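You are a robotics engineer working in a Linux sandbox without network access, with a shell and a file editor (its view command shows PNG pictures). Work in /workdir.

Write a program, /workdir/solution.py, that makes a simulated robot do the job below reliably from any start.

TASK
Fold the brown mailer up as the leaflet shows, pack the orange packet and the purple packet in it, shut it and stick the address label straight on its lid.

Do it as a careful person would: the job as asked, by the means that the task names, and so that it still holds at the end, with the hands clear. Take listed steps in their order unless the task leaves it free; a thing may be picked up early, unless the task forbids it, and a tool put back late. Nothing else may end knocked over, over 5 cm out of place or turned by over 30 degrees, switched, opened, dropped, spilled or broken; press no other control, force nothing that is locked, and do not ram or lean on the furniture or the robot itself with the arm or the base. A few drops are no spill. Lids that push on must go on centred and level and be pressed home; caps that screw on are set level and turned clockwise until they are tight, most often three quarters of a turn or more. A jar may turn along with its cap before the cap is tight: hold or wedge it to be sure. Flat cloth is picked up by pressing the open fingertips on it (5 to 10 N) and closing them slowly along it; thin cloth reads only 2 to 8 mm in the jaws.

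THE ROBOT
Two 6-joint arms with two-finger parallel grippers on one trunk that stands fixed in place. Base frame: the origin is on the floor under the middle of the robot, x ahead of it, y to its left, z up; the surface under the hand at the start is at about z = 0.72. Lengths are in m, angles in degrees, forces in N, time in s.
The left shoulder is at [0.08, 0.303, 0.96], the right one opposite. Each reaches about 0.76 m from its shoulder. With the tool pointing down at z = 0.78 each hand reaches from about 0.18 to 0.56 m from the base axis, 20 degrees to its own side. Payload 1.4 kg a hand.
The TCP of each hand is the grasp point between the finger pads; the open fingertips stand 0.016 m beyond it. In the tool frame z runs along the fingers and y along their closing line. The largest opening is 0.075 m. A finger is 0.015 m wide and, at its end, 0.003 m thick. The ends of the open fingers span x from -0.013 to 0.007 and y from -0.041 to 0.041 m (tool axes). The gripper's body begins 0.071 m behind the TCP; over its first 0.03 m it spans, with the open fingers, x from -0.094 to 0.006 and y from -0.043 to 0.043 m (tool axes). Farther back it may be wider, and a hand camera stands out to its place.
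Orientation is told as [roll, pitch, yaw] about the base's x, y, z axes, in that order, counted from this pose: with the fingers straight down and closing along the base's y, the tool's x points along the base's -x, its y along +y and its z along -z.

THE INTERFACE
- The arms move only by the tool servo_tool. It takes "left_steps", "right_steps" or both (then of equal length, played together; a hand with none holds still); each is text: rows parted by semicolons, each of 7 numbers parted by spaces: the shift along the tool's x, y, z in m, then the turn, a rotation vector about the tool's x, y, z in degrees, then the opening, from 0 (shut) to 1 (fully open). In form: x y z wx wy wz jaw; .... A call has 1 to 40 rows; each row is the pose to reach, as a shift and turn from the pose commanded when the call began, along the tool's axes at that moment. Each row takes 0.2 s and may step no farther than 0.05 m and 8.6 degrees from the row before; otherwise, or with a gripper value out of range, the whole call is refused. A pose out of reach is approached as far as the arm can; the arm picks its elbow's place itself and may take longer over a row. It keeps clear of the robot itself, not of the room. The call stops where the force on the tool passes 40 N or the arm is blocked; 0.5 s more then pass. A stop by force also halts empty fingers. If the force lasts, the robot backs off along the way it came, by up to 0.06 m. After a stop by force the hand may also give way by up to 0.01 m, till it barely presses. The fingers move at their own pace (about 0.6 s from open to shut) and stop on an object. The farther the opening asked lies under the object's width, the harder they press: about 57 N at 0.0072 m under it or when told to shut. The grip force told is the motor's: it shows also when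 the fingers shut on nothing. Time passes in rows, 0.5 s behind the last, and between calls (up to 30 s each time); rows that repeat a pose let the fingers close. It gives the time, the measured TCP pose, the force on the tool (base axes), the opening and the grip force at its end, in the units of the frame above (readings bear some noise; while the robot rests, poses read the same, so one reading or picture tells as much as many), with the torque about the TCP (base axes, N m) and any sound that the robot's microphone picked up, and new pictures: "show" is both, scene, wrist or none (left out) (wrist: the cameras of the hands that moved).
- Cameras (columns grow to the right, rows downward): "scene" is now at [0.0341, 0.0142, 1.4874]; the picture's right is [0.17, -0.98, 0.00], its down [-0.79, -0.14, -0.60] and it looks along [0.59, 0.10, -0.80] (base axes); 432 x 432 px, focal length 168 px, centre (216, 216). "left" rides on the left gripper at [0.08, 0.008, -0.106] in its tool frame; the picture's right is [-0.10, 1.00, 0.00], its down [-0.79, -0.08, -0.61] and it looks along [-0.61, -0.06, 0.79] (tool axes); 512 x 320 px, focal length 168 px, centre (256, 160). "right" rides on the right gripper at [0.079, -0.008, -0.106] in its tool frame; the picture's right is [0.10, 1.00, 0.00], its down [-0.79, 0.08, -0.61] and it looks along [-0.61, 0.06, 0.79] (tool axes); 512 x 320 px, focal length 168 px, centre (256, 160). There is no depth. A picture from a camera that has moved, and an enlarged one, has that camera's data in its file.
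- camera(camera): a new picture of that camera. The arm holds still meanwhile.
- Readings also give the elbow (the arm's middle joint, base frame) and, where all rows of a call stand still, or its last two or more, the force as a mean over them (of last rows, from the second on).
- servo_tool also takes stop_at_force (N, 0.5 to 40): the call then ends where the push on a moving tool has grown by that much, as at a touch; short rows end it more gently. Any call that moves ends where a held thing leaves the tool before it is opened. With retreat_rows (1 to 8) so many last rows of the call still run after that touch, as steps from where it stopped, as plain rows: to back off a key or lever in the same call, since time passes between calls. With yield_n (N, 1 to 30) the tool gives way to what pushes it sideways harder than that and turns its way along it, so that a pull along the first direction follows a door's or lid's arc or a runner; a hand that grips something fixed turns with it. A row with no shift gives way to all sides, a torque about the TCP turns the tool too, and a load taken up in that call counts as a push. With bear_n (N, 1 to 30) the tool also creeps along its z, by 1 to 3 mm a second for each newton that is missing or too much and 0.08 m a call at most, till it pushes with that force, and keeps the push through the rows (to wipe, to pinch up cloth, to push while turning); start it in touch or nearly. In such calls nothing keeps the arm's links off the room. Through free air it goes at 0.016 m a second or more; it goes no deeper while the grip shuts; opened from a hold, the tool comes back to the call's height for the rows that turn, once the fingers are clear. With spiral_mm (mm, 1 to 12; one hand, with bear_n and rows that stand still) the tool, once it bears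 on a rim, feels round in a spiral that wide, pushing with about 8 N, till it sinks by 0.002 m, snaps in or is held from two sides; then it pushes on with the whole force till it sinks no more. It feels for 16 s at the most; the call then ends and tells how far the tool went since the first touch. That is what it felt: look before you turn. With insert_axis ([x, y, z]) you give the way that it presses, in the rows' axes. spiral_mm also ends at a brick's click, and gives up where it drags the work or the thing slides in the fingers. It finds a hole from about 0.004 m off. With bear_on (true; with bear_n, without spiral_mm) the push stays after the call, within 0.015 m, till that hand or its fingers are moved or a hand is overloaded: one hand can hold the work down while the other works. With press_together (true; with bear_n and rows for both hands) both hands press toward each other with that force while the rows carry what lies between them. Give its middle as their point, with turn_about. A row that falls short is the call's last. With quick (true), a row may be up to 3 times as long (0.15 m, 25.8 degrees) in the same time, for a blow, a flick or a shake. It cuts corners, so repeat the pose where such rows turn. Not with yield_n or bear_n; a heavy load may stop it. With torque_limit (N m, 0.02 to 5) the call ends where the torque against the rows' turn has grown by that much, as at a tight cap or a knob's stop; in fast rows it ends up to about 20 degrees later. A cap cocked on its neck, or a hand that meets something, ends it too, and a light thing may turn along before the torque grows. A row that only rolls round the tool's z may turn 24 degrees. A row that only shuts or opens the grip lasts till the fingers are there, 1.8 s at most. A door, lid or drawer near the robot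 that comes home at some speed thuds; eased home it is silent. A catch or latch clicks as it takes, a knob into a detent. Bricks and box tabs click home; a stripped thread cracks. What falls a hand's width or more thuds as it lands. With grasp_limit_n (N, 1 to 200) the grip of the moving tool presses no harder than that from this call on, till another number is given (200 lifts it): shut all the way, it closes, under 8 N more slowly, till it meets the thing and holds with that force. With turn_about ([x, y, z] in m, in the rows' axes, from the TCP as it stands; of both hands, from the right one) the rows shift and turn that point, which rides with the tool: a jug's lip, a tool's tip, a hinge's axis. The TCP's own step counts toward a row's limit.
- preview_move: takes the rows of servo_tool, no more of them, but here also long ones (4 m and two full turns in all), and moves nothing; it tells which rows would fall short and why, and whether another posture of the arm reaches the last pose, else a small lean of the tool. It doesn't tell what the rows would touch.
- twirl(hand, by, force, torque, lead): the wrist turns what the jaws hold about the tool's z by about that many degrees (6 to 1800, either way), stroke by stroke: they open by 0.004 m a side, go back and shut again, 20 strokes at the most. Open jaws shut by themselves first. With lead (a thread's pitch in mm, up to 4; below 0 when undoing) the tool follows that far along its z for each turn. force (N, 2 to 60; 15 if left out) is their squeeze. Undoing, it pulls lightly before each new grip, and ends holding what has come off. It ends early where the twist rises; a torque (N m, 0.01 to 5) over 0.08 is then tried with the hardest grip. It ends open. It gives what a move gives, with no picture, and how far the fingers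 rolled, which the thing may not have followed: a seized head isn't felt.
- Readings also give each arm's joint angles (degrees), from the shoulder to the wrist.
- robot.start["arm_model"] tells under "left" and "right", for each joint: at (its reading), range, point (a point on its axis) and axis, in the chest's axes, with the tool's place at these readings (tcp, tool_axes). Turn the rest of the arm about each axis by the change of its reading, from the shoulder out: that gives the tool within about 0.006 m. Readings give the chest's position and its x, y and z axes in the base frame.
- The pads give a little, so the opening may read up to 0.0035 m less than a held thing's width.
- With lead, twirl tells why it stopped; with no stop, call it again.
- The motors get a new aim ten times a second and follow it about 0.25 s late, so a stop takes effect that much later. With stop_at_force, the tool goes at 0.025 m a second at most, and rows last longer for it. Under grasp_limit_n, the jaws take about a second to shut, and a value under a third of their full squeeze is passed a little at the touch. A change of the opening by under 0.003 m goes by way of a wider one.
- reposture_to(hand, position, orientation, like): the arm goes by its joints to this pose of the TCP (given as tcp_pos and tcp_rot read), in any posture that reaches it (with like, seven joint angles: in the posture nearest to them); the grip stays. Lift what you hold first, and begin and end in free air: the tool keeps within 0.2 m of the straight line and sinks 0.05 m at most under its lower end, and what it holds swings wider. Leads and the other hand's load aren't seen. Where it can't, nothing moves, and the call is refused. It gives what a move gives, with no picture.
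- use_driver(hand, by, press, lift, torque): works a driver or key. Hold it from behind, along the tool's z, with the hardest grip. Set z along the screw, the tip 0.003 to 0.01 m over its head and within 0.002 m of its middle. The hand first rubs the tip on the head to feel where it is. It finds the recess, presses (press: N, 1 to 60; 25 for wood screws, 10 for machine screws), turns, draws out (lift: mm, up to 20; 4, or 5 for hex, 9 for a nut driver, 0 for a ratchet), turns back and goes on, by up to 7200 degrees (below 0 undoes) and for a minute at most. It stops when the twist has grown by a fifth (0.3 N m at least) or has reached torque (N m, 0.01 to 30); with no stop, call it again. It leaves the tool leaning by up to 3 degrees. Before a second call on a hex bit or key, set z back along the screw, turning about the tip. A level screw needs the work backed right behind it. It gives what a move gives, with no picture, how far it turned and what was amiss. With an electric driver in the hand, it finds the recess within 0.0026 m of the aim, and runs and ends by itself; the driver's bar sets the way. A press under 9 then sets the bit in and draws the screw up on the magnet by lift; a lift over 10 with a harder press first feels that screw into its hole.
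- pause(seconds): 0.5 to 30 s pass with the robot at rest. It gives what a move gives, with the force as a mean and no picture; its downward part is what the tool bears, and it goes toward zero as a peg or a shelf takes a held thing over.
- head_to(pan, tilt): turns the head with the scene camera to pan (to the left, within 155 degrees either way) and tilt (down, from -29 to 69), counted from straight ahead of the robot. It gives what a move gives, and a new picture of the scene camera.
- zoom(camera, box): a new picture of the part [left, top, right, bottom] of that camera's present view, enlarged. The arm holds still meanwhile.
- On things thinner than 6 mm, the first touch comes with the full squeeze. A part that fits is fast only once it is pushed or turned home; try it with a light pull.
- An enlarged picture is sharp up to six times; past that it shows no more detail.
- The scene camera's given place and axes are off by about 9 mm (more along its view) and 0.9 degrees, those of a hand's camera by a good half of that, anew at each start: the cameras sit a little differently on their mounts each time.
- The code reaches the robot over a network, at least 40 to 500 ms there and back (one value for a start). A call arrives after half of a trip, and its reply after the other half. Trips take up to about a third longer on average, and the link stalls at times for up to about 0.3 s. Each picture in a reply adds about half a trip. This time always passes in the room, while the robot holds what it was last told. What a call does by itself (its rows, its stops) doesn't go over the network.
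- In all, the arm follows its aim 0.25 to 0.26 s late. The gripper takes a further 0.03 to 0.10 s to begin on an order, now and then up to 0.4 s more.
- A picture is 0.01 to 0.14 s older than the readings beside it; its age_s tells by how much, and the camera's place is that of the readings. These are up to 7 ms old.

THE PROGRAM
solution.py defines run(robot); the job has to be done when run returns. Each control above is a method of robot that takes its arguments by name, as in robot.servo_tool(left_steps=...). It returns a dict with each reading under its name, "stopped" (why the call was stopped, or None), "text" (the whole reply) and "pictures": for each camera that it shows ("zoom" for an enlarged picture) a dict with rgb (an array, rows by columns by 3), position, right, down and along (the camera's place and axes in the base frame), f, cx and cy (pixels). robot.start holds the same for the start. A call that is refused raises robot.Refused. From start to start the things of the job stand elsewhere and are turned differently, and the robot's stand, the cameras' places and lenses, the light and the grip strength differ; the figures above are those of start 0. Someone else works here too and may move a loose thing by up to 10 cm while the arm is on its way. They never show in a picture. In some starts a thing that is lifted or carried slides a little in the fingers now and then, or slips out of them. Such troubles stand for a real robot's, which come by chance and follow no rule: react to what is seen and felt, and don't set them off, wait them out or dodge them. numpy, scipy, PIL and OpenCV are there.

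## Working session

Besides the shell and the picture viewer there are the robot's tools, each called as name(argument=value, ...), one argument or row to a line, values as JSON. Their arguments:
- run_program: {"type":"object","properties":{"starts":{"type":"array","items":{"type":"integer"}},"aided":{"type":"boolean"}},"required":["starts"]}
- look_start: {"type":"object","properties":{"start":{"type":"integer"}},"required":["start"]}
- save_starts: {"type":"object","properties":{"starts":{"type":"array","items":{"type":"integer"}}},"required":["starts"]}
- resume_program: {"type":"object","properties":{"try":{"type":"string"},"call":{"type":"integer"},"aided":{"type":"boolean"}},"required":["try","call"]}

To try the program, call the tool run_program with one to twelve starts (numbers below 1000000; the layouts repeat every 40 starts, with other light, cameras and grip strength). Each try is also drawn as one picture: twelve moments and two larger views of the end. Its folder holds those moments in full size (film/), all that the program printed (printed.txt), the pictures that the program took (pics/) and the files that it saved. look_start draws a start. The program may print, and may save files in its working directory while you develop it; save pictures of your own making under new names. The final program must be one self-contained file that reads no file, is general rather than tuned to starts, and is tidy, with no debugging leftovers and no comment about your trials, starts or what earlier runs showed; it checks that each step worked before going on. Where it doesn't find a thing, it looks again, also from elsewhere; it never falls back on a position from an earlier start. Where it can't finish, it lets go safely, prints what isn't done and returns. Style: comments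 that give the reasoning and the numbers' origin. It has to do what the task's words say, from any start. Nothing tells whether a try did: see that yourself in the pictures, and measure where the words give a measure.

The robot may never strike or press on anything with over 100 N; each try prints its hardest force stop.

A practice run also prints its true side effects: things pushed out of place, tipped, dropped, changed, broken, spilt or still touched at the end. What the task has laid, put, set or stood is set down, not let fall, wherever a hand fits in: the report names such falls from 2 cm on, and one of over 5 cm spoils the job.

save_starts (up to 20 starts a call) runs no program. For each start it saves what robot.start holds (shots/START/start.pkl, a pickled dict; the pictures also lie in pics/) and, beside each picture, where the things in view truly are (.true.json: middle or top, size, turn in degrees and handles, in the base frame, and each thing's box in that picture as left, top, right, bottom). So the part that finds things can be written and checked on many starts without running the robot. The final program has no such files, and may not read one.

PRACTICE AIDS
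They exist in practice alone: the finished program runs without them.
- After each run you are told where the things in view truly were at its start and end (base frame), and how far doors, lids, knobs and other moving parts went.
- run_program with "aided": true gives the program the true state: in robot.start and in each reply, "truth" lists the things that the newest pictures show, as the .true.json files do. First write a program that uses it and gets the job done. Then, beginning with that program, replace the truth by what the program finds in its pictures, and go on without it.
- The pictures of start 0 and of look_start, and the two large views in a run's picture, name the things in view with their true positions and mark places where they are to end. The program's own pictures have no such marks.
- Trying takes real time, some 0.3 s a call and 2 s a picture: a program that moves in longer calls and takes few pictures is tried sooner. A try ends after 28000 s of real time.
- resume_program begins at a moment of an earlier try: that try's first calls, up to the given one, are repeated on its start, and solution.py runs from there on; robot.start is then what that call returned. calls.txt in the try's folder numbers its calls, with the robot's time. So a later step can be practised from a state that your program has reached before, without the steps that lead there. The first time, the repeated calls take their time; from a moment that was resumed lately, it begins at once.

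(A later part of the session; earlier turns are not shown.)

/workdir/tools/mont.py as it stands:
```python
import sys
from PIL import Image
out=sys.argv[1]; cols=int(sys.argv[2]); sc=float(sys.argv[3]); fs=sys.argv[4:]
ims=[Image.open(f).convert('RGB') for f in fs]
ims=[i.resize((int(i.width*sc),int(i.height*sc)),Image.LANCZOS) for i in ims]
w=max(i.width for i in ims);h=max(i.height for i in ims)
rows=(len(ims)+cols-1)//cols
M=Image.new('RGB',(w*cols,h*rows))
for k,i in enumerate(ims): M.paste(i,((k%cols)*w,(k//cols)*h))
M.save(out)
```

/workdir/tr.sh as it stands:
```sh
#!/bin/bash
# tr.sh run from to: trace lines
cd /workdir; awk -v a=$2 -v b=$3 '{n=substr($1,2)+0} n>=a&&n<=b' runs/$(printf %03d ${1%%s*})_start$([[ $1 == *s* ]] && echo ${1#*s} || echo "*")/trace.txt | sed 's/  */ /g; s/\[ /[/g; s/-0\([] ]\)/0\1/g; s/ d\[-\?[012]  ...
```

```bash
cd /workdir && cat src/40_blank.py src/74_ears.py src/76_sides.py src/78_flaps.py src/90_job.py
```

```text
# --------------------------------------------------------------- the blank
# The mailer's frame: origin on the table under the middle of its floor, x toward the
# right wall, y toward the lid. Sizes are measured on pictures of the flat blank.

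CARD = 3.0
SLOT = [(74.3, 16.5), (74.3, 38.5), (78.7, 38.5), (78.7, 16.5), (74.3, 16.5)]
# Cut edges of the right half, with the card to their left. The narrow slits are left out.
HALF_OUTLINE = [
    [(10, -107), (80, -107)], [(80, -105.2), (102, -103.7), (127.8, -90), (127.8, -59)],
    [(128, -54), (138.2, -54)], [(138.2, -50), (197.7, -47), (197.7, -38)],
    [(197.7, -17), (197.7, 17)], [(197.7, 38), (197.7, 47), (138.2, 50)], [(138.2, 54), (128, 54)],
    [(127.8, 59), (127.8, 90), (102, 103.7), (80, 105.2)], [(117.5, 153), (117.5, 186), (72, 202.5)],
    [(67, 211), (67, 235)], [(45, 257.7), (0, 257.7)],
    SLOT, [(x, -y) for x, y in SLOT[::-1]]]
BLANK_EDGES = ([[(x, y, CARD / 2) for x, y in line] for line in HALF_OUTLINE]
               + [[(-x, y, CARD / 2) for x, y in line[::-1]] for line in HALF_OUTLINE])
BLANK_SHAPE = both_halves([
    (80, -107), (102, -104), (128, -90), (128, -54), (138, -54), (198, -47), (198, 47), (138, 54), (128, 54),
    (128, 90), (102, 104), (76, 108), (98, 124), (117.5, 153), (117.5, 186), (72, 203), (67, 240), (50, 258)])


def search_blank(picture):
    """Rough pose of the flat blank, and how well (up to 1) its shape matches there."""
    return match_outline(picture, picture.card > 0, BLANK_SHAPE, (0,), WORK_MIDDLE, WORK_REACH, 4, range(0, 360, 4))


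def find_cut_edges(picture, points, directions, pose, reach):
    """Where, within `reach` pixels of each expected edge point, card gives way to the mat."""
    pixels, normals = edge_in_picture(picture, points, directions, pose)
    offsets = np.arange(-reach - 2, reach + 2.01, 0.25)
    probes = pixels[:, None] + normals[:, None] * offsets[:, None]
    red, redness = sample(picture.smooth[..., 0], probes), sample(picture.redness, probes)
    inside = picture.holds(pixels)
    if inside.sum() < 20:
        return pixels, normals, np.zeros(len(pixels), bool)
    mat, card = np.percentile(redness[inside], [10, 85])
    step = ((red[:, 5:-11] - red[:, 11:-5]) * (redness[:, :-16] > 0.3 * mat + 0.7 * card)
            * (np.minimum(redness[:, 16:], redness[:, 12:-4]) < 0.4 * mat + 0.6 * card))
    found = pixels + normals * offsets[8:-8][step.argmax(1)][:, None]
    return found, normals, inside & (step.max(1) > 8)


def camera_from_edges(picture, pose, edges=BLANK_EDGES, reaches=(25, 15, 8, 4, 3)):
    """The camera's pose in the mailer's frame, refined from `pose`, and how many points fit."""
    points, directions = points_along(edges, 2.5, 2)
    fitting = 0
    for reach in reaches:
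        found, normals, good = find_cut_edges(picture, points, directions, pose, reach)
        if good.sum() < 20:
            return pose, 0

        def moved(v):
            return Pose(pose.p + v[:3], turn(v[3:]) @ pose.R)

        def misses(v):
            return ((picture.project(points[good], moved(v)) - found[good]) * normals[good]).sum(1)

        fit = least_squares(misses, np.zeros(6), loss="cauchy", f_scale=reach / 6)
        pose, fitting = moved(fit.x), int((abs(fit.fun) < 1).sum())
    return pose, fitting


# -------------------------------------------------------------------- ears

# Strokes that turn an ear in: the side from which the hand comes and to which it leaves, and by
# the ear's angle, the stance in which only the fingertips touch the card. The wing above the
# back ear is in the way, so that ear is pushed half way from behind it and then from in front.
EAR_STROKES = {
    "back ear": [((45, 0, 30), {-40: (90, 45, 10), 0: (90, 45, 10), 40: (88, 50, 5), 70: (82, 56, -8), 110: (80, 60, -16)}),
                 ((10, -20, 70), {30: (172, 34, -26), 90: (180, 42, -26), 154: (190, 42, -20)})],
    "front ear": [((10, 0, 70), {-40: (180, 20, -24), 0: (180, 20, -24), 45: (180, 38, -14), 90: (165, 44, -10),
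                                 154: (145, 46, -4)})]}


def turn_ear(bench, hand, ear):
    """The tip pushes low on the ear; higher up it would tip the wall over instead."""
    side = 1 if ear == "back ear" else -1

    def on_ear(angle, force=0.0):
        along, inward = np.array([(cos(angle), -side * sin(angle), 0), (-sin(angle), -side * cos(angle), 0)])
        height = np.interp(angle, (40, 75, 140), (8, 20, 15))
        return Pose((80, side * 52.5, height) + 36 * along - 5 * inward, stance(*blend(angle, stroke))), 0, force * inward

    def leaving(angle):
        pose = on_ear(angle)[0]
        return [pose, Pose(pose.p + away, pose.toward(ASIDE, 0.3).R)]

    for away, stroke in EAR_STROKES[ear]:
        first, last = min(stroke), max(stroke)
        if first < 0:
            first = min(first, int(bench.side(hand)[ear]) - 22)
        bench.go({hand: leaving(first)[::-1]})
        bench.go({hand: [on_ear(a, 3 if a < 60 else 2) for a in range(first + 25, last, 18)]}, 8)
        bench.follow(hand, [on_ear(last, 2)])
        bench.rig.wait(SETTING_S if last > 150 else 2)
        bench.go({hand: [on_ear(a * last) for a in (0.85, 0.7, 0.55)] + leaving(0.45 * last - 10)}, 15)


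def turn_ears(bench, hand):
    hold_floor(bench, OTHER[hand])
    for _ in attempts(4, f"the {hand} ears do not stay turned in"):
        ears = [ear for ear in EAR_STROKES if bench.side(hand)[ear] < 78]
        if not ears:
            break
        for ear in ears:
            turn_ear(bench, hand, ear)
        bench.go({hand: [ASIDE]})
        bench.look(hand, dict.fromkeys(ears, 90))


# -------------------------------------------------------------- side walls

def side_panel(outer, bend):
    """The inner wall's pose; `bend` is that of the two creases at the wall's top together."""
    top = min(0.8 * bend, 80)
    return folded("inner", {"outer": outer, "top": top, "inner": bend - top})


def lift_inner_wall(bench, hand):
    """Push on the flat side's free edge and carry it up in an arc, which breaks the top crease."""
    def on_edge(outer, bend, clear=0.0):
        axes = stance(90, np.interp(outer + bend, (0, 12, 50), (3, -3, -32)), -23)
        return placed(side_panel(outer, bend) @ (197.7 + clear, -10, 0), axes, flank(1, 0))

    for attempt in range(6):
        bench.go({hand: [on_edge(0, 0, 8).shifted(z * Z) for z in (50, 12)]})
        # The tip has to pass under the card's 3 mm, yet hardly rub on the table.
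        level = (bench.feel_table(hand, on_edge(0, 0, 8)) - 0.5 - 0.7 * (attempt % 3)) * Z
        bench.go({hand: [on_edge(0, 0, 8).shifted(level)]
                  + [(on_edge(0, 0, -2).shifted(level - dip * Z), 0, -7 * X) for dip in (0, 0, 2)]}, 6)
        if bench.tip(hand).p[0] < 190:
            continue
        bench.go({hand: [(on_edge(o, b).shifted(level), 0, -f * X) for o, b, f in (
            (2, 8, 7), (6, 20, 6.5), (8, 30, 7), (8, 45, 7), (8, 58, 5))]}, 8, rest=10)
        # A tip that has slipped off the edge has run on to where it was aimed.
        if np.linalg.norm(bench.rig.tip(hand).p - bench.rig.aim(hand).p) > 5:
            break
    bench.go({hand: [on_edge(8, 58, 15)]})


def carry_side_up(bench, hand):
    """Take the lifted inner wall in the jaws, and pull the outer wall upright by it."""
    def astride(bend, depth, opening, clear=0.0):
        """The outer finger's pad on the free edge, `depth` up from its tip."""
        return placed(side_panel(0, bend) @ (197.7 + clear, -10, 0), stance(90, 0, -24), (0, -opening / 2, -depth)), opening

    def gripping(outer, bend, depth=20):
        axes = stance(90, 90 - outer - bend, -24 - outer / 9)
        return placed(side_panel(outer, bend) @ (197.7, -10, CARD / 2), axes, (0, 0, -depth))

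    bench.go({hand: [astride(40, 0, 50, 25), astride(18, 14, 70, 10)]})
    bench.go({hand: [(*astride(b, 14, w), -2 * X) for b, w in ((18, 66), (32, 60), (46, 50), (60, 40), (75, 26))]
              + [astride(90, 20, 10)]}, 8)
    bench.go({hand: [gripping(0, 90)]}, rest=3)
    end = gripping(0, 90)
    if bench.rig.width(hand) > 1:
        # Standing the wall on the table tells how deep it sits in the jaws.
        bench.go({hand: [end.shifted(-12 * Z)]}, 6)
        depth = 18 + end.p[2] - bench.tip(hand).p[2]
        bench.go({hand: [(gripping(o, 90 - 0.88 * o, depth), 0, 3 * np.array((-sin(o), 0, cos(o))))
                         for o in range(15, 91, 15)]}, 8, rest=15)
        end = gripping(45, 45, depth)
        bench.go({hand: [gripping(68, 32, depth), end]}, 12)
    bench.go({hand: [(end, 20), (end, 20), (end.shifted(35 * Z), 20), ASIDE.shifted(20 * Z)]}, 12)


def raise_side(bench, hand):
    hold_floor(bench, OTHER[hand])
    side = bench.side(hand)
    for _ in attempts(5, f"the {hand} side wall does not come up"):
        if side["outer"] > 28:
            break
        if side["top"] + side["inner"] < 18:
            lift_inner_wall(bench, hand)
        carry_side_up(bench, hand)
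        side = bench.look(hand, {"outer": 48, "top": 36, "inner": 3})


def right_walls(bench, hand):
    """The side only rolls over ears that stand level, and only past a wing that is behind it."""
    def at_front(y, z):
        return Pose((68, y, z), stance(180, 35, -12))

    def behind_wing(x, y, z):
        return placed((x, y, z), stance(85, 12, -8), front_edge(0))

    def at_wing(y):
        return placed((108, y, 130), stance(150, 20, -35), flank(-1, 0))

    high = ASIDE.shifted(20 * Z)
    for attempt in range(4):
        side = bench.side(hand)
        wing = folded("wing", side) @ (108, 180, CARD)
        if side["front"] < 85 - attempt:
            bench.go({hand: [at_front(-95, 110), at_front(-95, 42)]})
            bench.go({hand: [(at_front(-56, 42), 0, 2 * Y)] * 2 + [at_front(-95, 42)]}, 8)
            bench.go({hand: [at_front(-95, 110), high]})
        elif side["back"] > 83 and wing[1] > 51:
            break
        if side["back"] <= 83:
            far = wing[1] + 22
            bench.go({hand: [behind_wing(150, 40, 175), behind_wing(86, far, 175), behind_wing(86, far, 118)]})
            bench.go({hand: [(behind_wing(86, 49 - 2 * attempt, 122), 0, -1.5 * Y)] * 4 + [behind_wing(86, 78, 122)]}, 8)
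            bench.go({hand: [behind_wing(100, 78, 180), behind_wing(150, 40, 180), high]})
        elif wing[1] <= 51:
            bench.go({hand: [at_wing(10), at_wing(30)]})
            bench.go({hand: [at_wing(52 + 2 * attempt)] * 2 + [at_wing(20)]}, 5)
            bench.go({hand: [high]})
        bench.look(hand, {"front": 88, "back": 86})


def roll_over(bench, hand):
    """Roll the side over the ears, and pinch the double wall until its tabs sink into their slots."""
    def on_inner(outer, bend, out, opening=0.0):
        """The inner finger's tip on the inner wall's outer face, 10 mm from its free edge."""
        side = np.interp(outer + bend, (150, 210), (3.3, 0))
        return placed(side_panel(outer, bend) @ (187.7, -12, 0), stance(90, out, -33), (0, opening / 2 + side, 0))

    def astride(opening):
        """The outer pad where the outer wall's face belongs. The double wall is 10 mm thick."""
        return Pose((84.7 - max(opening, 10) / 2, y, z - 3), stance(90, 0, -33)), opening

    clicks = bench.rig.clicks
    if bench.side(hand)["inner"] < 35:
        start = on_inner(45, 45, 12).shifted(25 * X)
        bench.go({hand: [start.shifted(35 * Z), start]})
        bench.go({hand: [(on_inner(o, b, out, w), w, -2 * X) for o, b, out, w in (
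            (45, 45, 12, 0), (70, 54, 12, 25), (85, 66, 18, 58), (90, 84, 24, 74))]}, 12)
    else:
        # A side that has sprung back out lies on the ears, and the outer finger stands it up again.
        bench.go({hand: [(on_inner(90, 90, 24, 60).shifted((x, 0, z)), 60) for x, z in ((45, 50), (45, 6), (0, 6))]}, 12)
    bench.go({hand: [(on_inner(90, b, out, w), w) for b, out, w in (
        (90, 24, 60), (110, 17, 53), (135, 9, 43), (150, 4, 33))]}, 8)
    _, y, z = bench.tip(hand).p
    bench.go({hand: [astride(24)]}, 8, rest=15)
    for _ in range(2):
        # The slots give the tabs 1 mm of play, and a quick pinch would drive them right across.
        bench.go({hand: [astride(opening) for opening in (19, 16, *np.arange(13, 5, -0.3))]})
        bench.go({hand: [astride(opening) for opening in range(6, 15)]})
        if bench.rig.clicks > clicks:
            break
    end, _ = astride(10)
    bench.go({hand: [(end, 30)] * 2 + [(end.shifted(100 * Z), 30), ASIDE.shifted(20 * Z)]}, 15)


def press_wall_top(bench, hand):
    """A wall that stays up without a click has its tabs only just in the slots."""
    top = Pose((76, -12, 56), stance(90, 0, -33))
    bench.go({hand: [top.shifted(z * Z) for z in (60, 10)]})
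    bench.go({hand: [top] + [(top.shifted(-2 * Z), 0, -10 * Z)] * 3 + [top.shifted(5 * Z)]}, 6)
    bench.go({hand: [top.shifted(60 * Z), ASIDE.shifted(20 * Z)]})


def roll_side(bench, hand):
    clicks = bench.rig.clicks
    for _ in attempts(5, f"the {hand} wall's tabs do not take"):
        right_walls(bench, hand)
        roll_over(bench, hand)
        if bench.rig.clicks == clicks and bench.look(hand, {"outer": 52, "top": 45, "inner": 60})["outer"] > 80:
            press_wall_top(bench, hand)
        if bench.rig.clicks > clicks:
            break
    bench.lock(hand, {"front ear": 89, "back ear": 89, "outer": 90, "top": 82, "inner": 98})
    bench.look()


# --------------------------------------------------------------- lid wings

def bend_wing(bench, hand, most):
    lid = bench.side(hand)

    def on_wing(angle, force=0.0):
        wing = folded("wing", lid | {"wing": angle})
        axes = stance(*blend(angle, {-40: (150, 55, 5), 0: (150, 55, 0), 60: (150, 58, -20), 160: (150, 61, -34)}))
        return Pose(wing @ (104, 143, -4), axes), 0, force * wing.R[:, 2]

    start, end = on_wing(-45)[0], on_wing(60)[0]
    bench.go({hand: [Pose(start.p + (50, -5, 10), start.toward(ASIDE, 0.5).R), start]})
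    bench.go({hand: [on_wing(a, 4 if a < 60 else 3) for a in range(-20, 151, 24)]}, 8)
    bench.follow(hand, [on_wing(most, 3)])
    bench.rig.wait(SETTING_S)
    bench.go({hand: [on_wing(a) for a in (140, 115, 90)] + [end, ASIDE]}, 15)


def fold_wing(bench, hand):
    held = Pose((1, -9, CARD), stance(188, 27, -5))
    hold_down(bench, OTHER[hand], held, way=[held.shifted((0, -50, 80)), held.shifted((0, -10, 60))])
    for attempt in attempts(3, f"the {hand} wing does not stay folded"):
        bend_wing(bench, hand, 165 + 4 * attempt)
        if bench.look(hand, {"wing": 94})["wing"] > 84:
            break
    bench.let_go(OTHER[hand])


# ----------------------------------------------------------------- the job

def survey(bench):
    rig = bench.rig
    bench.box = find_bearings(rig)
    bench.packets = {colour: find_packet(rig, colour) for colour in PACKET_TINTS}
    loose = [outline_at(packet, PACKET_SHAPE) for packet in bench.packets.values()]
    bench.table = Table(rig.table_picture(), loose + [outline_at(bench.box, BLANK_SHAPE)])


def lay_square(bench):
    """With its lid up, the mailer can lie farther back, and it has to suit both hands alike."""
    bench.home = on_table(max(372, bench.table.edge + 48), bench.home.p[1], -90)
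    square_up(bench)


def recentre(bench):
    """The tray needs less room than the blank did, so it can go where the lid is easiest to reach."""
    bench.home = on_table(max(392, bench.table.edge + 66), np.clip(bench.box.p[1], 5, 55), -92)
    square_up(bench, 12)


STEPS = [("find the things", survey),
         ("lay the mailer ready", lay_ready),
         ("raise the front wall", raise_front_wall),
         ("lift the back wall", break_back_crease),
         ("raise the back wall", raise_back_wall),
         ("square the mailer up", lay_square),
         ("turn the right ears in", turn_ears, "right"),
         ("turn the left ears in", turn_ears, "left"),
         ("raise the left wall", raise_side, "left"),
         ("roll the left wall over", roll_side, "left"),
         ("raise the right wall", raise_side, "right"),
         ("roll the right wall over", roll_side, "right"),
         ("square the tray up", recentre),
         ("fold the right wing", fold_wing, "right"),
         ("fold the left wing", fold_wing, "left"),
         ("pack the orange packet", pack, "orange", 0),
         ("pack the purple packet", pack, "purple", 1),
         ("shut the lid", shut_mailer),
         ("stick the label on", stick_label)]


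def withdraw(bench, hand):
    """Set down what the hand still carries, let go, and take the hand up and away."""
    rig = bench.rig
    bench.let_go(hand)
    if rig.width(hand) > rig.arms[hand].opening + PACKET[1] / 2:
        rig.move(5, stop_at_force=8, **{hand: rig.tip(hand).shifted(-80 * Z)})
    here, opening = rig.tip(hand), min(rig.width(hand) + 25, FULL_OPENING)
    rig.move(15, **{hand: [(here, opening), here.shifted(max(0, TABLE_Z + 200 - here.p[2]) * Z)]})
    rig.park(hand)


def run(robot):
    bench = Bench(Rig(robot))
    for done, (_, step, *arguments) in enumerate(STEPS):
        try:
            step(bench, *arguments)
        except (Failed, robot.Refused) as trouble:
            print(f"Stopped because {trouble}. Not done: " + ", ".join(name for name, *_ in STEPS[done:]))
            for hand in sorted(HANDS, key=lambda hand: hand in bench.ways_out):
                with suppress(robot.Refused):
                    withdraw(bench, hand)
            return
```

```bash
cd /workdir && ./tr.sh 111s61 188 240
```

```text
#189 lift_inner_wall:7 |l [209 -11 13] e[0 -1 1] F[1 0 3] H27
#190 lift_inner_wall:9 |l [209 -11 -1] e[0 -1 3] F[1 -6 15] H27
#191 lift_inner_wall:10 |l [198 -9 1] e[19 -1 0] F[8 -1 9] H27
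#192 lift_inner_wall:14 |l [152 -4 61] e[0 1 1] F[3 -2 2] H26
#193 lift_inner_wall:7 |l [210 -11 13] e[1 -1 1] F[0 0 4] H26
#194 lift_inner_wall:9 |l [210 -11 -1] e[1 -1 2] F[0 -5 15] H27
#195 lift_inner_wall:10 |l [198 -11 0] e[19 -2 0] F[8 -7 14] H27
#196 lift_inner_wall:14 |l [153 -5 59] e[1 0 0] F[2 0 1] H27
#197 lift_inner_wall:7 |l [211 -11 13] e[2 -1 2] F[-1 0 2] H26
#198 lift_inner_wall:9 |l [210 -11 -1] e[1 -1 3] F[1 -4 11] H26
#199 lift_inner_wall:10 |l [206 -11 -1] e[27 -3 1] F[9 -8 21] H26
#200 lift_inner_wall:14 |l [153 -4 58] e[1 0 0] F[-1 1 -1] H26
#201 lift_inner_wall:7 |l [209 -11 13] e[0 -1 1] F[1 0 2] H24
#202 lift_inner_wall:9 |l [210 -11 0] e[1 -1 3] F[0 -4 12] H23
#203 lift_inner_wall:10 |l [198 -10 0] e[20 -2 0] F[8 -8 14] H24
#204 lift_inner_wall:14 Lt=2 Li=-2 |l [152 -5 60] e[0 0 1] F[2 -1 1] H26
#205 lift_inner_wall:7 |l [209 -11 14] e[0 -1 2] F[0 0 2] H25
#206 lift_inner_wall:9 |l [210 -11 -1] e[1 -1 2] F[0 -4 13] H23
#207 lift_inner_wall:10 |l [199 -10 0] e[20 -2 1] F[8 -5 12] H24
#208 lift_inner_wall:14 Lt=4 |l [152 -4 59] e[0 0 0] F[1 -3 1] H24
#209 lift_inner_wall:7 |l [210 -10 13] e[1 0 2] F[0 -1 3] H24
#211 lift_inner_wall:9 d[-4 -4 -1] |l [209 -10 -1] e[0 0 3] F[-1 -6 16] H25
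#212 lift_inner_wall:10 d[-4 -4 -1] |l [204 -10 -1] e[25 -2 0] F[10 -4 22] H25
#213 lift_inner_wall:14 d[-4 -4 -1] Lo=7 Lt=44 Li=14 |l [163 -8 62] e[11 -4 3] F[5 -4 2] H24
#214 lift_inner_wall:19 d[-4 -4 -1] Lo=0 Lt=20 Li=-1 |l [173 -10 75] e[-1 0 -2] F[-2 3 -3] H26
#215 carry_side_up:10 d[-4 -4 -1] |l [172 -5 9] e[2 0 1] F[1 0 3] w69.8 H24
#216 carry_side_up:11 d[-4 -4 -1] Lt=66 Li=13 |l [143 -2 42] e[6 0 0] F[4 -5 3] w9.9 H26
#217 carry_side_up:13 d[-3 -4 0] Lt=69 Li=20 |l [139 1 43] e[-1 2 0] F[-2 1 2] w2.0 H25
#218 carry_side_up:17 d[-3 -4 0] Lt=1 Li=90 |l [143 0 35] e[2 2 4] F[0 -4 22] w2.0 H23
#219 carry_side_up:19 d[-3 -4 0] Lo=74 Lt=16 Li=14 |l [83 3 96] e[18 -5 0] F[6 -1 6] w1.9 H25
#220 carry_side_up:22 d[-3 -5 0] Lo=38 Lt=20 Li=34 |l [127 4 76] e[4 1 -1] F[-3 1 -1] w2.1 H23
#221 carry_side_up:23 d[-3 -5 0] |l [171 -35 139] e[1 0 -1] F[-1 0 -1] H24
#224 right_walls:16 |l [67 -96 43] e[-1 -1 1] F[0 0 3] H24
#225 right_walls:17 F=89 |l [68 -96 40] e[0 -1 -2] F[0 3 -2] H23
#226 right_walls:18 |l [170 -34 140] e[0 1 0] F[-1 -5 0] H23
#227 right_walls:23 |l [86 116 120] e[-1 -1 1] F[1 -1 2] H23
#228 right_walls:24 B=87 |l [86 84 124] e[-1 0 1] F[1 -8 0] H23
#229 right_walls:25 |l [171 -36 139] e[1 -1 -1] F[0 5 1] H23
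#231 roll_over:14 |l [152 -14 90] e[-1 -2 1] F[0 1 3] H23
#232 roll_over:15 B=89 Lfe=95 Lbe=95 Lo=20 Lt=69 Li=79 |l [71 -9 51] e[6 -2 -2] F[1 -1 7] w74.3 H23
#233 roll_over:20 F=86 B=86 Lfe=101 Lbe=101 Lo=25 Li=100 |l [67 -5 26] e[-3 6 5] F[2 -2 4] w32.8 H24
#234 roll_over:23 |l [70 -4 24] e[-3 1 1] F[1 -1 2] w23.5 H22
#235 roll_over:26 Lfe=95 Lbe=88 Lo=18 Lt=56 Li=95 |l [76 -2 24] e[-4 3 1] F[-1 0 -2] w5.3 H22
#236 roll_over:27 Lfe=92 Lbe=86 Lo=14 Li=93 |l [75 -2 25] e[-3 4 2] F[2 -2 2] w14.0 H24
#237 roll_over:26 Lo=17 Lt=53 Li=90 |l [76 0 25] e[-4 5 2] F[0 2 0] w7.0 H22
#238 roll_over:27 Lo=12 Lt=51 Li=88 |l [75 0 25] e[-2 5 2] F[1 -2 1] w14.3 H22
#239 roll_over:31 Li=58 |l [170 -35 140] e[0 0 0] F[-1 -4 0] H22
```

```bash
cd /workdir && grep -h -E "carry_side_up:(13|17|19|22)" runs/111_start*/trace.txt | cut -c1-130; cat tr.sh pic.sh; cat dev/x_lift.py
```

```text
#292 t587 carry_side_up:13 d[1 -1 -0] |l [140  -2  43] e[-1  0  0] F[-1  1  1] H25
#306 t622 carry_side_up:13 d[1 -1 0] Lt=68 Li=15 |l [141  -2  44] e[1 0 2] F[-1  2  0] w2.1 H24
#307 t623 carry_side_up:17 d[1 -1 0] Lo=-0 Lt=75 |l [142  -3  36] e[ 1 -1  6] F[ 0 -3 20] w2.1 H23
#308 t631 carry_side_up:19 d[1 0 0] Lbe=90 Lo=90 Lt=14 Li=-4 |l [75 -1 94] e[10 -8 -3] F[ 6  0 -3] w2.1 H24
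#309 t633 carry_side_up:22 d[2 -2 1] tilt1 Lbe=84 Lo=47 Lt=40 Li=4 |l [123   4  80] e[0 2 1] F[-3  0 -1] w2.1 H24
#360 t763 carry_side_up:13 d[0 -0 1] Ro=3 Rt=72 H27 |r [142  -2  41] e[ 1  0 -1] F[-2  2  1] w2.0
#361 t764 carry_side_up:17 d[0 -0 1] Ro=-0 Rt=75 H28 |r [142  -3  36] e[ 2 -1  5] F[ 1 -1 22] w2.0
#362 t772 carry_side_up:19 d[0 -0 1] Ro=90 Rt=15 Ri=-5 H28 |r [74  0 94] e[11 -7 -3] F[6 0 0] w2.0
#363 t773 carry_side_up:22 d[-1 -2 -0] Ro=46 Rt=42 Ri=3 H25 |r [124   4  78] e[1 2 0] F[-3  1  0] w2.0
#231 t493 carry_side_up:13 d[0 -1 -0] Lt=72 |l [140  -1  43] e[0 1 1] F[-1  1  1] w2.2 H25
#232 t494 carry_side_up:17 d[0 -1 -0] Lo=-0 Lt=77 |l [142  -1  37] e[1 0 6] F[ 2 -8 29] w2.2 H24
#233 t502 carry_side_up:19 d[0 -1 -0] Lbe=92 Lo=91 Lt=16 Li=-6 |l [74  1 95] e[10 -6 -3] F[ 6  0 -2] w2.2 H25
#234 t504 carry_side_up:22 d[1 -3 1] tilt2 Lbe=85 Lo=46 Lt=43 Li=2 |l [124   7  81] e[1 5 1] F[-3  1 -1] w2.2 H25
#274 t601 carry_side_up:13 d[-1 -2 0] Rt=69 Ri=15 H27 |r [141  -2  43] e[1 0 0] F[-1  1  2] w1.8
#275 t602 carry_side_up:17 d[-1 -2 0] Ro=-0 Rt=75 H26 |r [140  -3  36] e[ 0 -2  5] F[ 4 -6 20] w1.8
#276 t609 carry_side_up:19 d[-1 -2 0] Ro=90 Rt=14 Ri=-4 H27 |r [74 -1 93] e[11 -8 -3] F[ 6  0 -1] w1.8
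#277 t611 carry_side_up:22 d[-2 -3 -1] tilt2 Ro=48 Rt=40 Ri=3 H27 |r [123   6  80] e[0 4 2] F[-3  0 -1] w1.8
#217 t525 carry_side_up:13 d[-3 -4 -0] Lt=69 Li=20 |l [139   1  43] e[-1  2  0] F[-2  1  2] w2.0 H25
#218 t526 carry_side_up:17 d[-3 -4 -0] Lt=1 Li=90 |l [143   0  35] e[2 2 4] F[ 0 -4 22] w2.0 H23
#219 t534 carry_side_up:19 d[-3 -4 -0] Lo=74 Lt=16 Li=14 |l [83  3 96] e[18 -5  0] F[ 6 -1  6] w1.9 H25
#220 t536 carry_side_up:22 d[-3 -5 -0] Lo=38 Lt=20 Li=34 |l [127   4  76] e[ 4  1 -1] F[-3  1 -1] w2.1 H23
#335 t762 carry_side_up:13 d[0 -1 -0] Lt=72 Li=14 |l [142  -1  43] e[2 1 0] F[-1  1  2] w2.0 H26
#336 t764 carry_side_up:17 d[0 -1 -0] Lo=-0 Lt=76 |l [142  -2  36] e[1 0 6] F[ 1 -5 27] w1.9 H24
#337 t772 carry_side_up:19 d[1 -0 -1] Lbe=92 Lo=91 Lt=16 Li=-6 |l [75  0 94] e[10 -7 -3] F[ 6  0 -2] w1.9 H25
#338 t774 carry_side_up:22 d[3 -2 1] Lbe=85 Lo=47 Lt=42 Li=2 |l [125   4  79] e[1 2 0] F[-3  0  1] w1.9 H22
#396 t940 carry_side_up:13 d[-0 -2 0] Rt=69 Ri=16 H26 |r [140  -1  42] e[ 0  1 -1] F[-2  2  0] w2.1
#397 t942 carry_side_up:17 d[-0 -2 0] Ro=-0 Rt=74 H26 |r [141  -1  36] e[0 1 5] F[ 4 -5 14] w1.8
#398 t949 carry_side_up:19 d[-1 -2 0] Ro=90 Rt=14 Ri=-4 H26 |r [74  2 94] e[11 -4 -2] F[ 8  1 -1] w2.1
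#399 t952 carry_side_up:22 d[-2 -4 -1] Ro=48 Rt=39 Ri=3 H26 |r [123   5  79] e[0 3 1] F[-4  2 -2] w1.9
#442 t754 carry_side_up:13 d[-15 -7 -1] |l [142  -1  42] e[ 2  0 -1] F[-1  1  1] w0.2 H25
#454 t779 carry_side_up:13 d[-8 -5 -0] Lt=20 Li=68 |l [140  -1  44] e[0 1 2] F[-1 -3 13] w2.5 H20
#455 t780 carry_side_up:17 d[-8 -5 -0] Lt=0 Li=90 |l [139   0  34] e[-1  2  4] F[ 1 -5 22] w2.5 H19
#456 t788 carry_side_up:19 d[-8 -5 -0] Lo=73 Lt=11 Li=20 |l [81  3 94] e[16 -5 -1] F[ 6 -4  4] w2.7 H19
#457 t790 carry_side_up:22 d[-8 -5 -0] Lo=38 Lt=13 Li=40 |l [124   3  75] e[ 0  0 -2] F[-2  2 -1] w2.6 H20
#!/bin/bash
# tr.sh run from to: trace lines
cd /workdir; awk -v a=$2 -v b=$3 '{n=substr($1,2)+0} n>=a&&n<=b' runs/$(printf %03d ${1%%s*})_start$([[ $1 == *s* ]] && echo ${1#*s} || echo "*")/trace.txt | sed 's/  */ /g; s/\[ /[/g; s/-0\([] ]\)/0\1/g; s/ d\[-\?[012] -\?[012] -\?[01]\]//; s/ w0\.[0-9]//g; s/ t[0-9][0-9]* / /'
#!/bin/bash
# pic.sh cols scale run:call ...
cd /workdir; c=$1; s=$2; shift; shift; F=""; for a in "$@"; do case $a in *:*) r=${a%:*};; esac; F="$F $(ls runs/$(printf %03d ${r%%s*})_start$([[ $r == *s* ]] && echo ${r#*s} || echo "*")/s$(printf %04d ${a#*:}).jpg)"; done; python3 tools/mont.py /tmp/m.png $c $s $F
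def seat_tabs(bench,hand,z):
    clicks=bench.rig.clicks
    P=lambda z,out=3:Pose((79.7,-20,z),stance(90,out,-20))
    for n,zz in ((6,36),(9,36),(12,42)):
        bench.go({hand:[(P(zz),18)]},8)
        bench.go({hand:[P(zz)]},8,rest=5,grasp_limit_n=n)
        for d in (4,8,12):
            bench.go({hand:[(P(zz)@Pose(d*Z))]},4)
            if bench.rig.clicks>clicks or np.linalg.norm(bench.rig.reply[hand+'_wrist_force'])>28: break
        bench.go({hand:[(P(zz),18)]},8,grasp_limit_n=200)
        if bench.rig.clicks>clicks: break
def before_steps(b):
    roll_side(b,'left');hold_floor(b,'left');hand='right'
    for lean,op,f,st in ((-3,0,5.5,10),(-3,0,8,10),(10,0,7,10),(22,0,7,10),(-8,30,7,10),(0,30,7,10),(-3,0,7,4),(10,0,7,4)):
        def E(x,z): return placed((x,-10,z),stance(90,lean,-23),flank(1,0) if not op else (0,-op/2,0))
        b.go({hand:[(E(205,z),op) for z in(40,12)]});b.go({hand:[(E(205,z),op) for z in(6,-3)]},5)
        lv=(b.rig.reply[hand + "_wrist_force"][2] - 3) / 3.5 - 3.3
        b.go({hand:[(E(205,lv),op)]+[(E(196,lv),op,-f*X)]*2+[(E(196,lv-2),op,-f*X)]},6)
        x=b.tip(hand).p
        b.go({hand:[(E(195,lv+11),op,-f*X)]},st,rest=3);T=true_angles(b.rig)
        log(lean,op,f,st,'lv',lv,I_(x),I_(b.tip(hand).p),[T.get('right '+k) for k in('outer','top','inner')],err(b.rig,b.box))
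        b.go({hand:[(E(196,lv+3),op,-2*X),(E(208,8),op),(E(205,30),op),E(180,30),E(180,1),E(180,30)]},12)
        b.has_moved()
```

```bash
cd /workdir && for s in 44 48 66 73; do echo s$s; grep -h -E "lift_inner_wall:(9|10|14)" runs/111_start$s/trace.txt | cut -c1-110 | sed 's/lift_inner_wall//; s/ t[0-9]* / /'; done
```

```text
s44
#266 :9 d[0 1 1] |l [209 -11  -1] e[ 0 -1  2] F[ 1 -5 16] w0.2 H27
#267 :10 d[0 -0 1] |l [198 -11   0] e[19 -5 -1] F[ 9 -6 11] w0.2 H27
#268 :14 d[0 -0 1] |l [153  -5  60] e[ 2 -1  0] F[1 0 0] w0.2 H27
#270 :9 d[0 -0 1] |l [210 -12  -1] e[ 1 -2  2] F[ 1 -6 19] w0.2 H26
#271 :10 d[1 -0 1] |l [198 -11   0] e[20 -5 -2] F[ 8 -5 10] w0.2 H27
#272 :14 d[1 -0 -0] |l [151  -5  60] e[ 0 -1  0] F[ 1 -1  1] w0.2 H27
#274 :9 d[1 -0 -0] |l [210 -11  -1] e[ 1 -1  3] F[ 1 -2  9] w0.2 H27
#275 :10 d[1 -0 -0] |l [207 -11  -1] e[28 -5  1] F[12 -8 30] w0.2 H26
#276 :14 d[1 -0 -0] |l [152  -4  56] e[1 0 0] F[ 2 -1  1] w0.2 H26
#278 :9 d[1 -0 -0] |l [211 -12   0] e[ 2 -2  3] F[-1  1  3] w0.2 H26
#279 :10 d[1 -0 -0] |l [207 -12  -1] e[29 -5  1] F[11 -9 24] w0.2 H26
#280 :14 d[1 -0 -0] |l [152  -5  57] e[ 0 -1  0] F[1 0 0] w0.2 H26
#282 :9 d[1 -0 -0] |l [211 -11  -1] e[ 2 -1  2] F[ 1 -3 14] w0.2 H26
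#283 :10 d[1 -0 -0] |l [198 -10   0] e[20 -3 -1] F[ 8 -4 10] w0.2 H27
#284 :14 d[1 -1 -0] |l [151  -5  59] e[ 0 -1  0] F[ 2 -1  1] w0.2 H26
#286 :9 d[1 -1 -0] |l [211 -10  -1] e[2 0 2] F[ 1 -4 11] w0.2 H26
#287 :10 d[1 -1 -0] |l [199 -11  -1] e[20 -4  0] F[ 8 -4 15] w0.2 H25
#288 :14 d[1 -1 -0] |l [153  -5  57] e[ 1 -1  0] F[1 0 0] w0.2 H25
#296 :9 d[0 0 0] |l [209 -10  -1] e[ 0 -1  2] F[ 2 -4 16] H24
#297 :10 d[0 0 0] |l [198 -10   0] e[19 -4 -2] F[ 8 -3 10] H25
#298 :14 d[1 0 0] Lt=15 |l [154  -4  62] e[2 0 2] F[1 1 2] H25
#300 :9 d[1 0 0] |l [211 -11  -1] e[ 2 -1  2] F[ 0 -2 13] H24
#301 :10 d[1 0 0] |l [201  -9   0] e[23 -3  0] F[11 -6 12] H24
#302 :14 d[1 0 0] Lo=8 Lt=61 Li=14 |l [159  -9  61] e[ 7 -5  3] F[ 3 -2  2] H23
#350 :9 d[1 1 1] H27 |r [208 -11  -1] e[-1 -1  2] F[ 3 -7 16]
#351 :10 d[1 -0 1] H27 |r [198 -10   0] e[23 -6 -4] F[ 9 -6 10]
#352 :14 d[1 -0 1] H28 |r [148  -5  60] e[-2  0  1] F[ 2 -2  2]
#354 :9 d[0 -0 1] H28 |r [208 -11  -1] e[-1 -1  2] F[ 1 -2 14]
#355 :10 d[0 -0 1] H28 |r [198 -10  -1] e[23 -6 -3] F[10 -7 18]
#356 :14 d[0 -0 1] Rt=56 Ri=15 H27 |r [159  -8  61] e[ 9 -3  2] F[ 5 -4  3]
s48
#221 :9 d[0 -0 -0] |l [208 -10   0] e[-1  0  3] F[ 1 -5 17] H27
#222 :10 d[0 -0 -0] |l [198  -9   1] e[20 -3 -2] F[ 9 -6 10] H26
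#223 :14 d[0 -1 -0] Lt=2 Li=-2 |l [149  -4  60] e[-2  1  0] F[1 0 2] H26
#225 :9 d[0 -1 -0] |l [209 -10   0] e[0 0 3] F[ 0 -7 17] H26
#226 :10 d[0 -1 -0] |l [198  -9   0] e[20 -3 -1] F[ 8 -6 14] H26
#227 :14 d[0 -1 -0] Lo=6 Lt=51 Li=14 |l [161  -8  63] e[10 -4  4] F[ 5 -2  3] H26
#264 :9 d[0 -1 0] H27 |r [208 -11  -1] e[-1 -1  2] F[ 3 -5 11]
#265 :10 d[0 -1 0] H27 |r [198 -10  -1] e[23 -6 -3] F[10 -6 10]
#266 :14 d[0 -1 0] Rt=8 H27 |r [151  -4  59] e[1 1 1] F[ 4 -3  2]
#268 :9 d[0 -1 0] H26 |r [210 -11  -1] e[ 1 -1  2] F[-1 -4 14]
#269 :10 d[0 -1 0] H27 |r [199 -10  -1] e[23 -6 -3] F[10 -1  9]
#270 :14 d[0 -1 0] Ro=6 Rt=60 Ri=14 H25 |r [157  -9  62] e[ 7 -4  3] F[ 5 -3  2]
s66
#325 :9 d[0 -0 -0] |l [210 -11  -1] e[ 1 -1  2] F[ 1 -7 17] H26
#326 :10 d[0 -0 -0] |l [198 -11  -1] e[19 -1 -1] F[ 8 -2 10] H28
#327 :14 d[0 -0 -0] |l [153  -4  60] e[ 0  0 -1] F[ 2  0 -1] H26
#329 :9 d[0 -0 -0] |l [210 -11  -1] e[ 1 -1  2] F[ 0 -5 15] H26
#330 :10 d[0 -0 -0] |l [198 -11  -1] e[19  0  1] F[ 8 -3 14] H27
#331 :14 d[0 -1 -0] Lo=6 Lt=50 Li=14 |l [163  -9  62] e[10 -5  3] F[ 4 -2  1] H26
#382 :9 d[-0 -1 0] H27 |r [210 -10  -1] e[1 0 2] F[ 0 -1  8]
#383 :10 d[-0 -1 0] H28 |r [196  -8   0] e[23 -6 -3] F[10 -5 11]
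#384 :14 d[-0 -1 0] H27 |r [148  -5  58] e[-1  0  0] F[ 4 -2  2]
#386 :9 d[-0 -1 0] H27 |r [210 -10  -1] e[1 0 2] F[ 1 -1  8]
#387 :10 d[-0 -1 0] H28 |r [196  -8  -1] e[24 -6 -4] F[11 -5 11]
#388 :14 d[-0 -1 0] Rt=3 H27 |r [148  -6  57] e[-1  0  0] F[ 4 -3  0]
#390 :9 d[-0 -1 0] H27 |r [210 -10  -1] e[1 0 2] F[ 1 -2  8]
#391 :10 d[-0 -2 0] Ri=-2 H27 |r [197  -8  -1] e[24 -6 -3] F[10 -7 11]
#392 :14 d[-0 -2 0] Rt=55 Ri=15 H26 |r [159  -7  61] e[10 -1  5] F[ 6 -2  2]
s73
#421 :9 d[-15 -6 -1] |l [208 -11  -1] e[-1 -1  2] F[-2 -7 17] H25
#422 :10 d[-15 -6 -1] |l [185 -11   1] e[ 6 -1  0] F[1 0 3] H25
#424 :9 d[-15 -7 -1] |l [211 -11  -1] e[ 2 -1  2] F[-2 -4 18] H26
#425 :10 d[-15 -7 -1] |l [186 -11   0] e[ 6 -1  0] F[ 2 -1  6] H26
#427 :9 d[-15 -7 -1] |l [211 -11  -1] e[ 2 -1  2] F[ 1 -3 14] H25
#428 :10 d[-15 -7 -1] |l [207 -11  -1] e[28 -1  1] F[10 -8 24] w0.7 H26
#429 :14 d[-15 -7 -1] |l [154  -4  56] e[ 2  0 -2] F[ 1  1 -2] H25
#431 :9 d[-15 -7 -1] |l [212 -11  -1] e[ 3 -1  2] F[ 1 -6 19] H25
#432 :10 d[-15 -7 -1] |l [186 -10   0] e[6 0 0] F[ 2 -3  4] H25
#434 :9 d[-15 -7 -1] |l [211 -11  -1] e[ 2 -1  2] F[-1 -5 20] H25
#435 :10 d[-15 -7 -1] |l [186 -10   0] e[7 0 0] F[ 1 -1  6] H25
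#437 :9 d[-15 -7 -1] |l [211 -11  -1] e[ 2 -1  2] F[-1 -6 17] H24
#438 :10 d[-15 -7 -1] |l [186 -12   0] e[ 7 -2  1] F[ 1 -5 14] H24
#448 :9 d[-8 -5 -0] |l [207 -12  -1] e[-2 -2  2] F[ 1 -7 18] w0.2 H18
#449 :10 d[-8 -5 -0] |l [192 -10   0] e[13 -2 -2] F[ 5 -7 11] w0.2 H19
#450 :14 d[-8 -5 -0] Lo=13 Lt=28 Li=14 |l [165  -9  63] e[13 -5  2] F[ 4 -1  0] w0.2 H20
```

```bash
cd /workdir && for d in runs/111_start* runs/110_start*; do echo $d $(grep -h -E "pinch_up:(11|15|16)" $d/trace.txt | sed 's/  */ /g' | awk '{s=""; for(i=1;i<=NF;i++) if($i ~ /^F=/ || $i ~ /^w[0-9]/) s=s" "$i; printf "%s%s;", substr($3,10), s}'); done; sed -n 1,45p src/45_panels.py
```

```text
runs/111_start44 11 w63.6;15 F=11 w50.0;16 w74.1;11 w63.0;15 F=49 w53.6;16 F=20 w73.4;
runs/111_start48 11 w64.7;15 F=11 w46.4;16 w74.4;11 w60.6;15 F=59 w46.8;16 F=28 w74.4;
runs/111_start57 11 w61.8;15 F=9 w44.6;16 w74.4;11 w64.7;15 F=41 w52.4;16 F=16 w74.9;11 w62.1;15 F=51 w50.2;16 F=23 w74.1;
runs/111_start61 11 w66.2;15 F=31 w56.4;16 F=13 w74.2;
runs/111_start66 11 w65.3;15 F=12 w50.7;16 w73.6;11 w62.9;15 F=49 w52.1;16 F=22 w74.7;
runs/111_start73 11 w60.3;15 F=2 w45.9;16 w74.4;11 w62.0;15 F=8 w50.2;16 w73.9;11 w62.0;15 F=13 w47.0;16 w74.8;11 w63.1;15 F=40 w49.9;16 F=16 w74.3;
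runs/110_start44 11 w64.1;15 F=11 w47.3;16 w74.2;11 w63.4;15 F=46 w49.6;16 F=21 w74.0;
runs/110_start73 11 w57.8;15 F=4 w45.4;16 w74.0;11 w61.0;15 F=8 w45.5;16 w74.3;11 w60.1;15 F=12 w46.1;16 w74.3;11 w52.5;15 F=45 w50.0;16 F=19 w73.5;
# -------------------------------------------------- the mailer as it is folded

# Every panel of the right half or the middle: its parent, a point of its crease on the flat
# blank, and the direction (degrees from x) in which it lies from that crease.
CREASES = {"front": ("floor", (0, -52.5), -90), "back": ("floor", (0, 52.5), 90),
           "lid": ("back", (0, 107.2), 90), "tuck": ("lid", (0, 209.2), 90),
           "front ear": ("front", (80, 0), 0), "back ear": ("back", (80, 0), 0), "wing": ("lid", (72, 0), 0),
           "outer": ("floor", (83.2, 0), 0), "top": ("outer", (138.2, 0), 0), "inner": ("top", (145.1, 0), 0)}
EAR = [(80, 55.7), (127.8, 59), (127.8, 90), (102, 103.7), (80, 105.2)]
# Their corners, anticlockwise, and which of the sides after these corners are cut, not creased.
OUTLINES = {"floor": (rectangle(-83, 83, -52.5, 52.5), ()),
            "front": (rectangle(-80, 80, -107.2, -52.5), (0,)),
            "back": (rectangle(-80, 80, 52.5, 107.2), ()),
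            "lid": (rectangle(-72, 72, 107.2, 209.2), ()),
            "tuck": ([(-67, 209.2), (67, 209.2), (67, 236), (61, 251), (45, 257.7), (-45, 257.7), (-61, 251),
                      (-67, 236)], range(1, 8)),
            "front ear": ([(x, -y) for x, y in EAR[::-1]], range(4)),
            "back ear": (EAR, range(4)),
            "wing": ([(72, 110), (85, 114), (98, 124), (111, 138), (117.5, 153), (117.5, 186), (72, 202.5)], range(6)),
            "outer": (rectangle(83.2, 138.2, -54, 54), (0, 2)),
            "top": (rectangle(138.2, 145.1, -50, 50), (0, 2)),
            "inner": ([(145.1, -50), (197.7, -47), (197.7, 47), (145.1, 50)], range(3))}
MIDDLE = ("floor", "front", "back", "lid", "tuck")
# All 17 panels by name, as (kind, side), the floor first and parents before their children.
PANELS = ({kind: (kind, "right") for kind in MIDDLE}
          | {f"{side} {kind}": (kind, side) for side in HANDS for kind in CREASES if kind not in MIDDLE})
FOLDS = list(PANELS)[1:]


def panel_name(kind, side):
    return kind if kind in MIDDLE else f"{side} {kind}"


PARENT = {name: panel_name(CREASES[kind][0], side) for name, (kind, side) in PANELS.items() if name in FOLDS}


def crease(kind, angle):
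    _, point, direction = CREASES[kind]
    hinge = np.array([*point, CARD / 2])
    R = turn(angle * np.array([sin(direction), -cos(direction), 0]))
    return Pose(hinge - R @ hinge, R)


def folded(kind, angles):
    """Takes points of a panel from the flat blank to where the creases' `angles` put them."""
```

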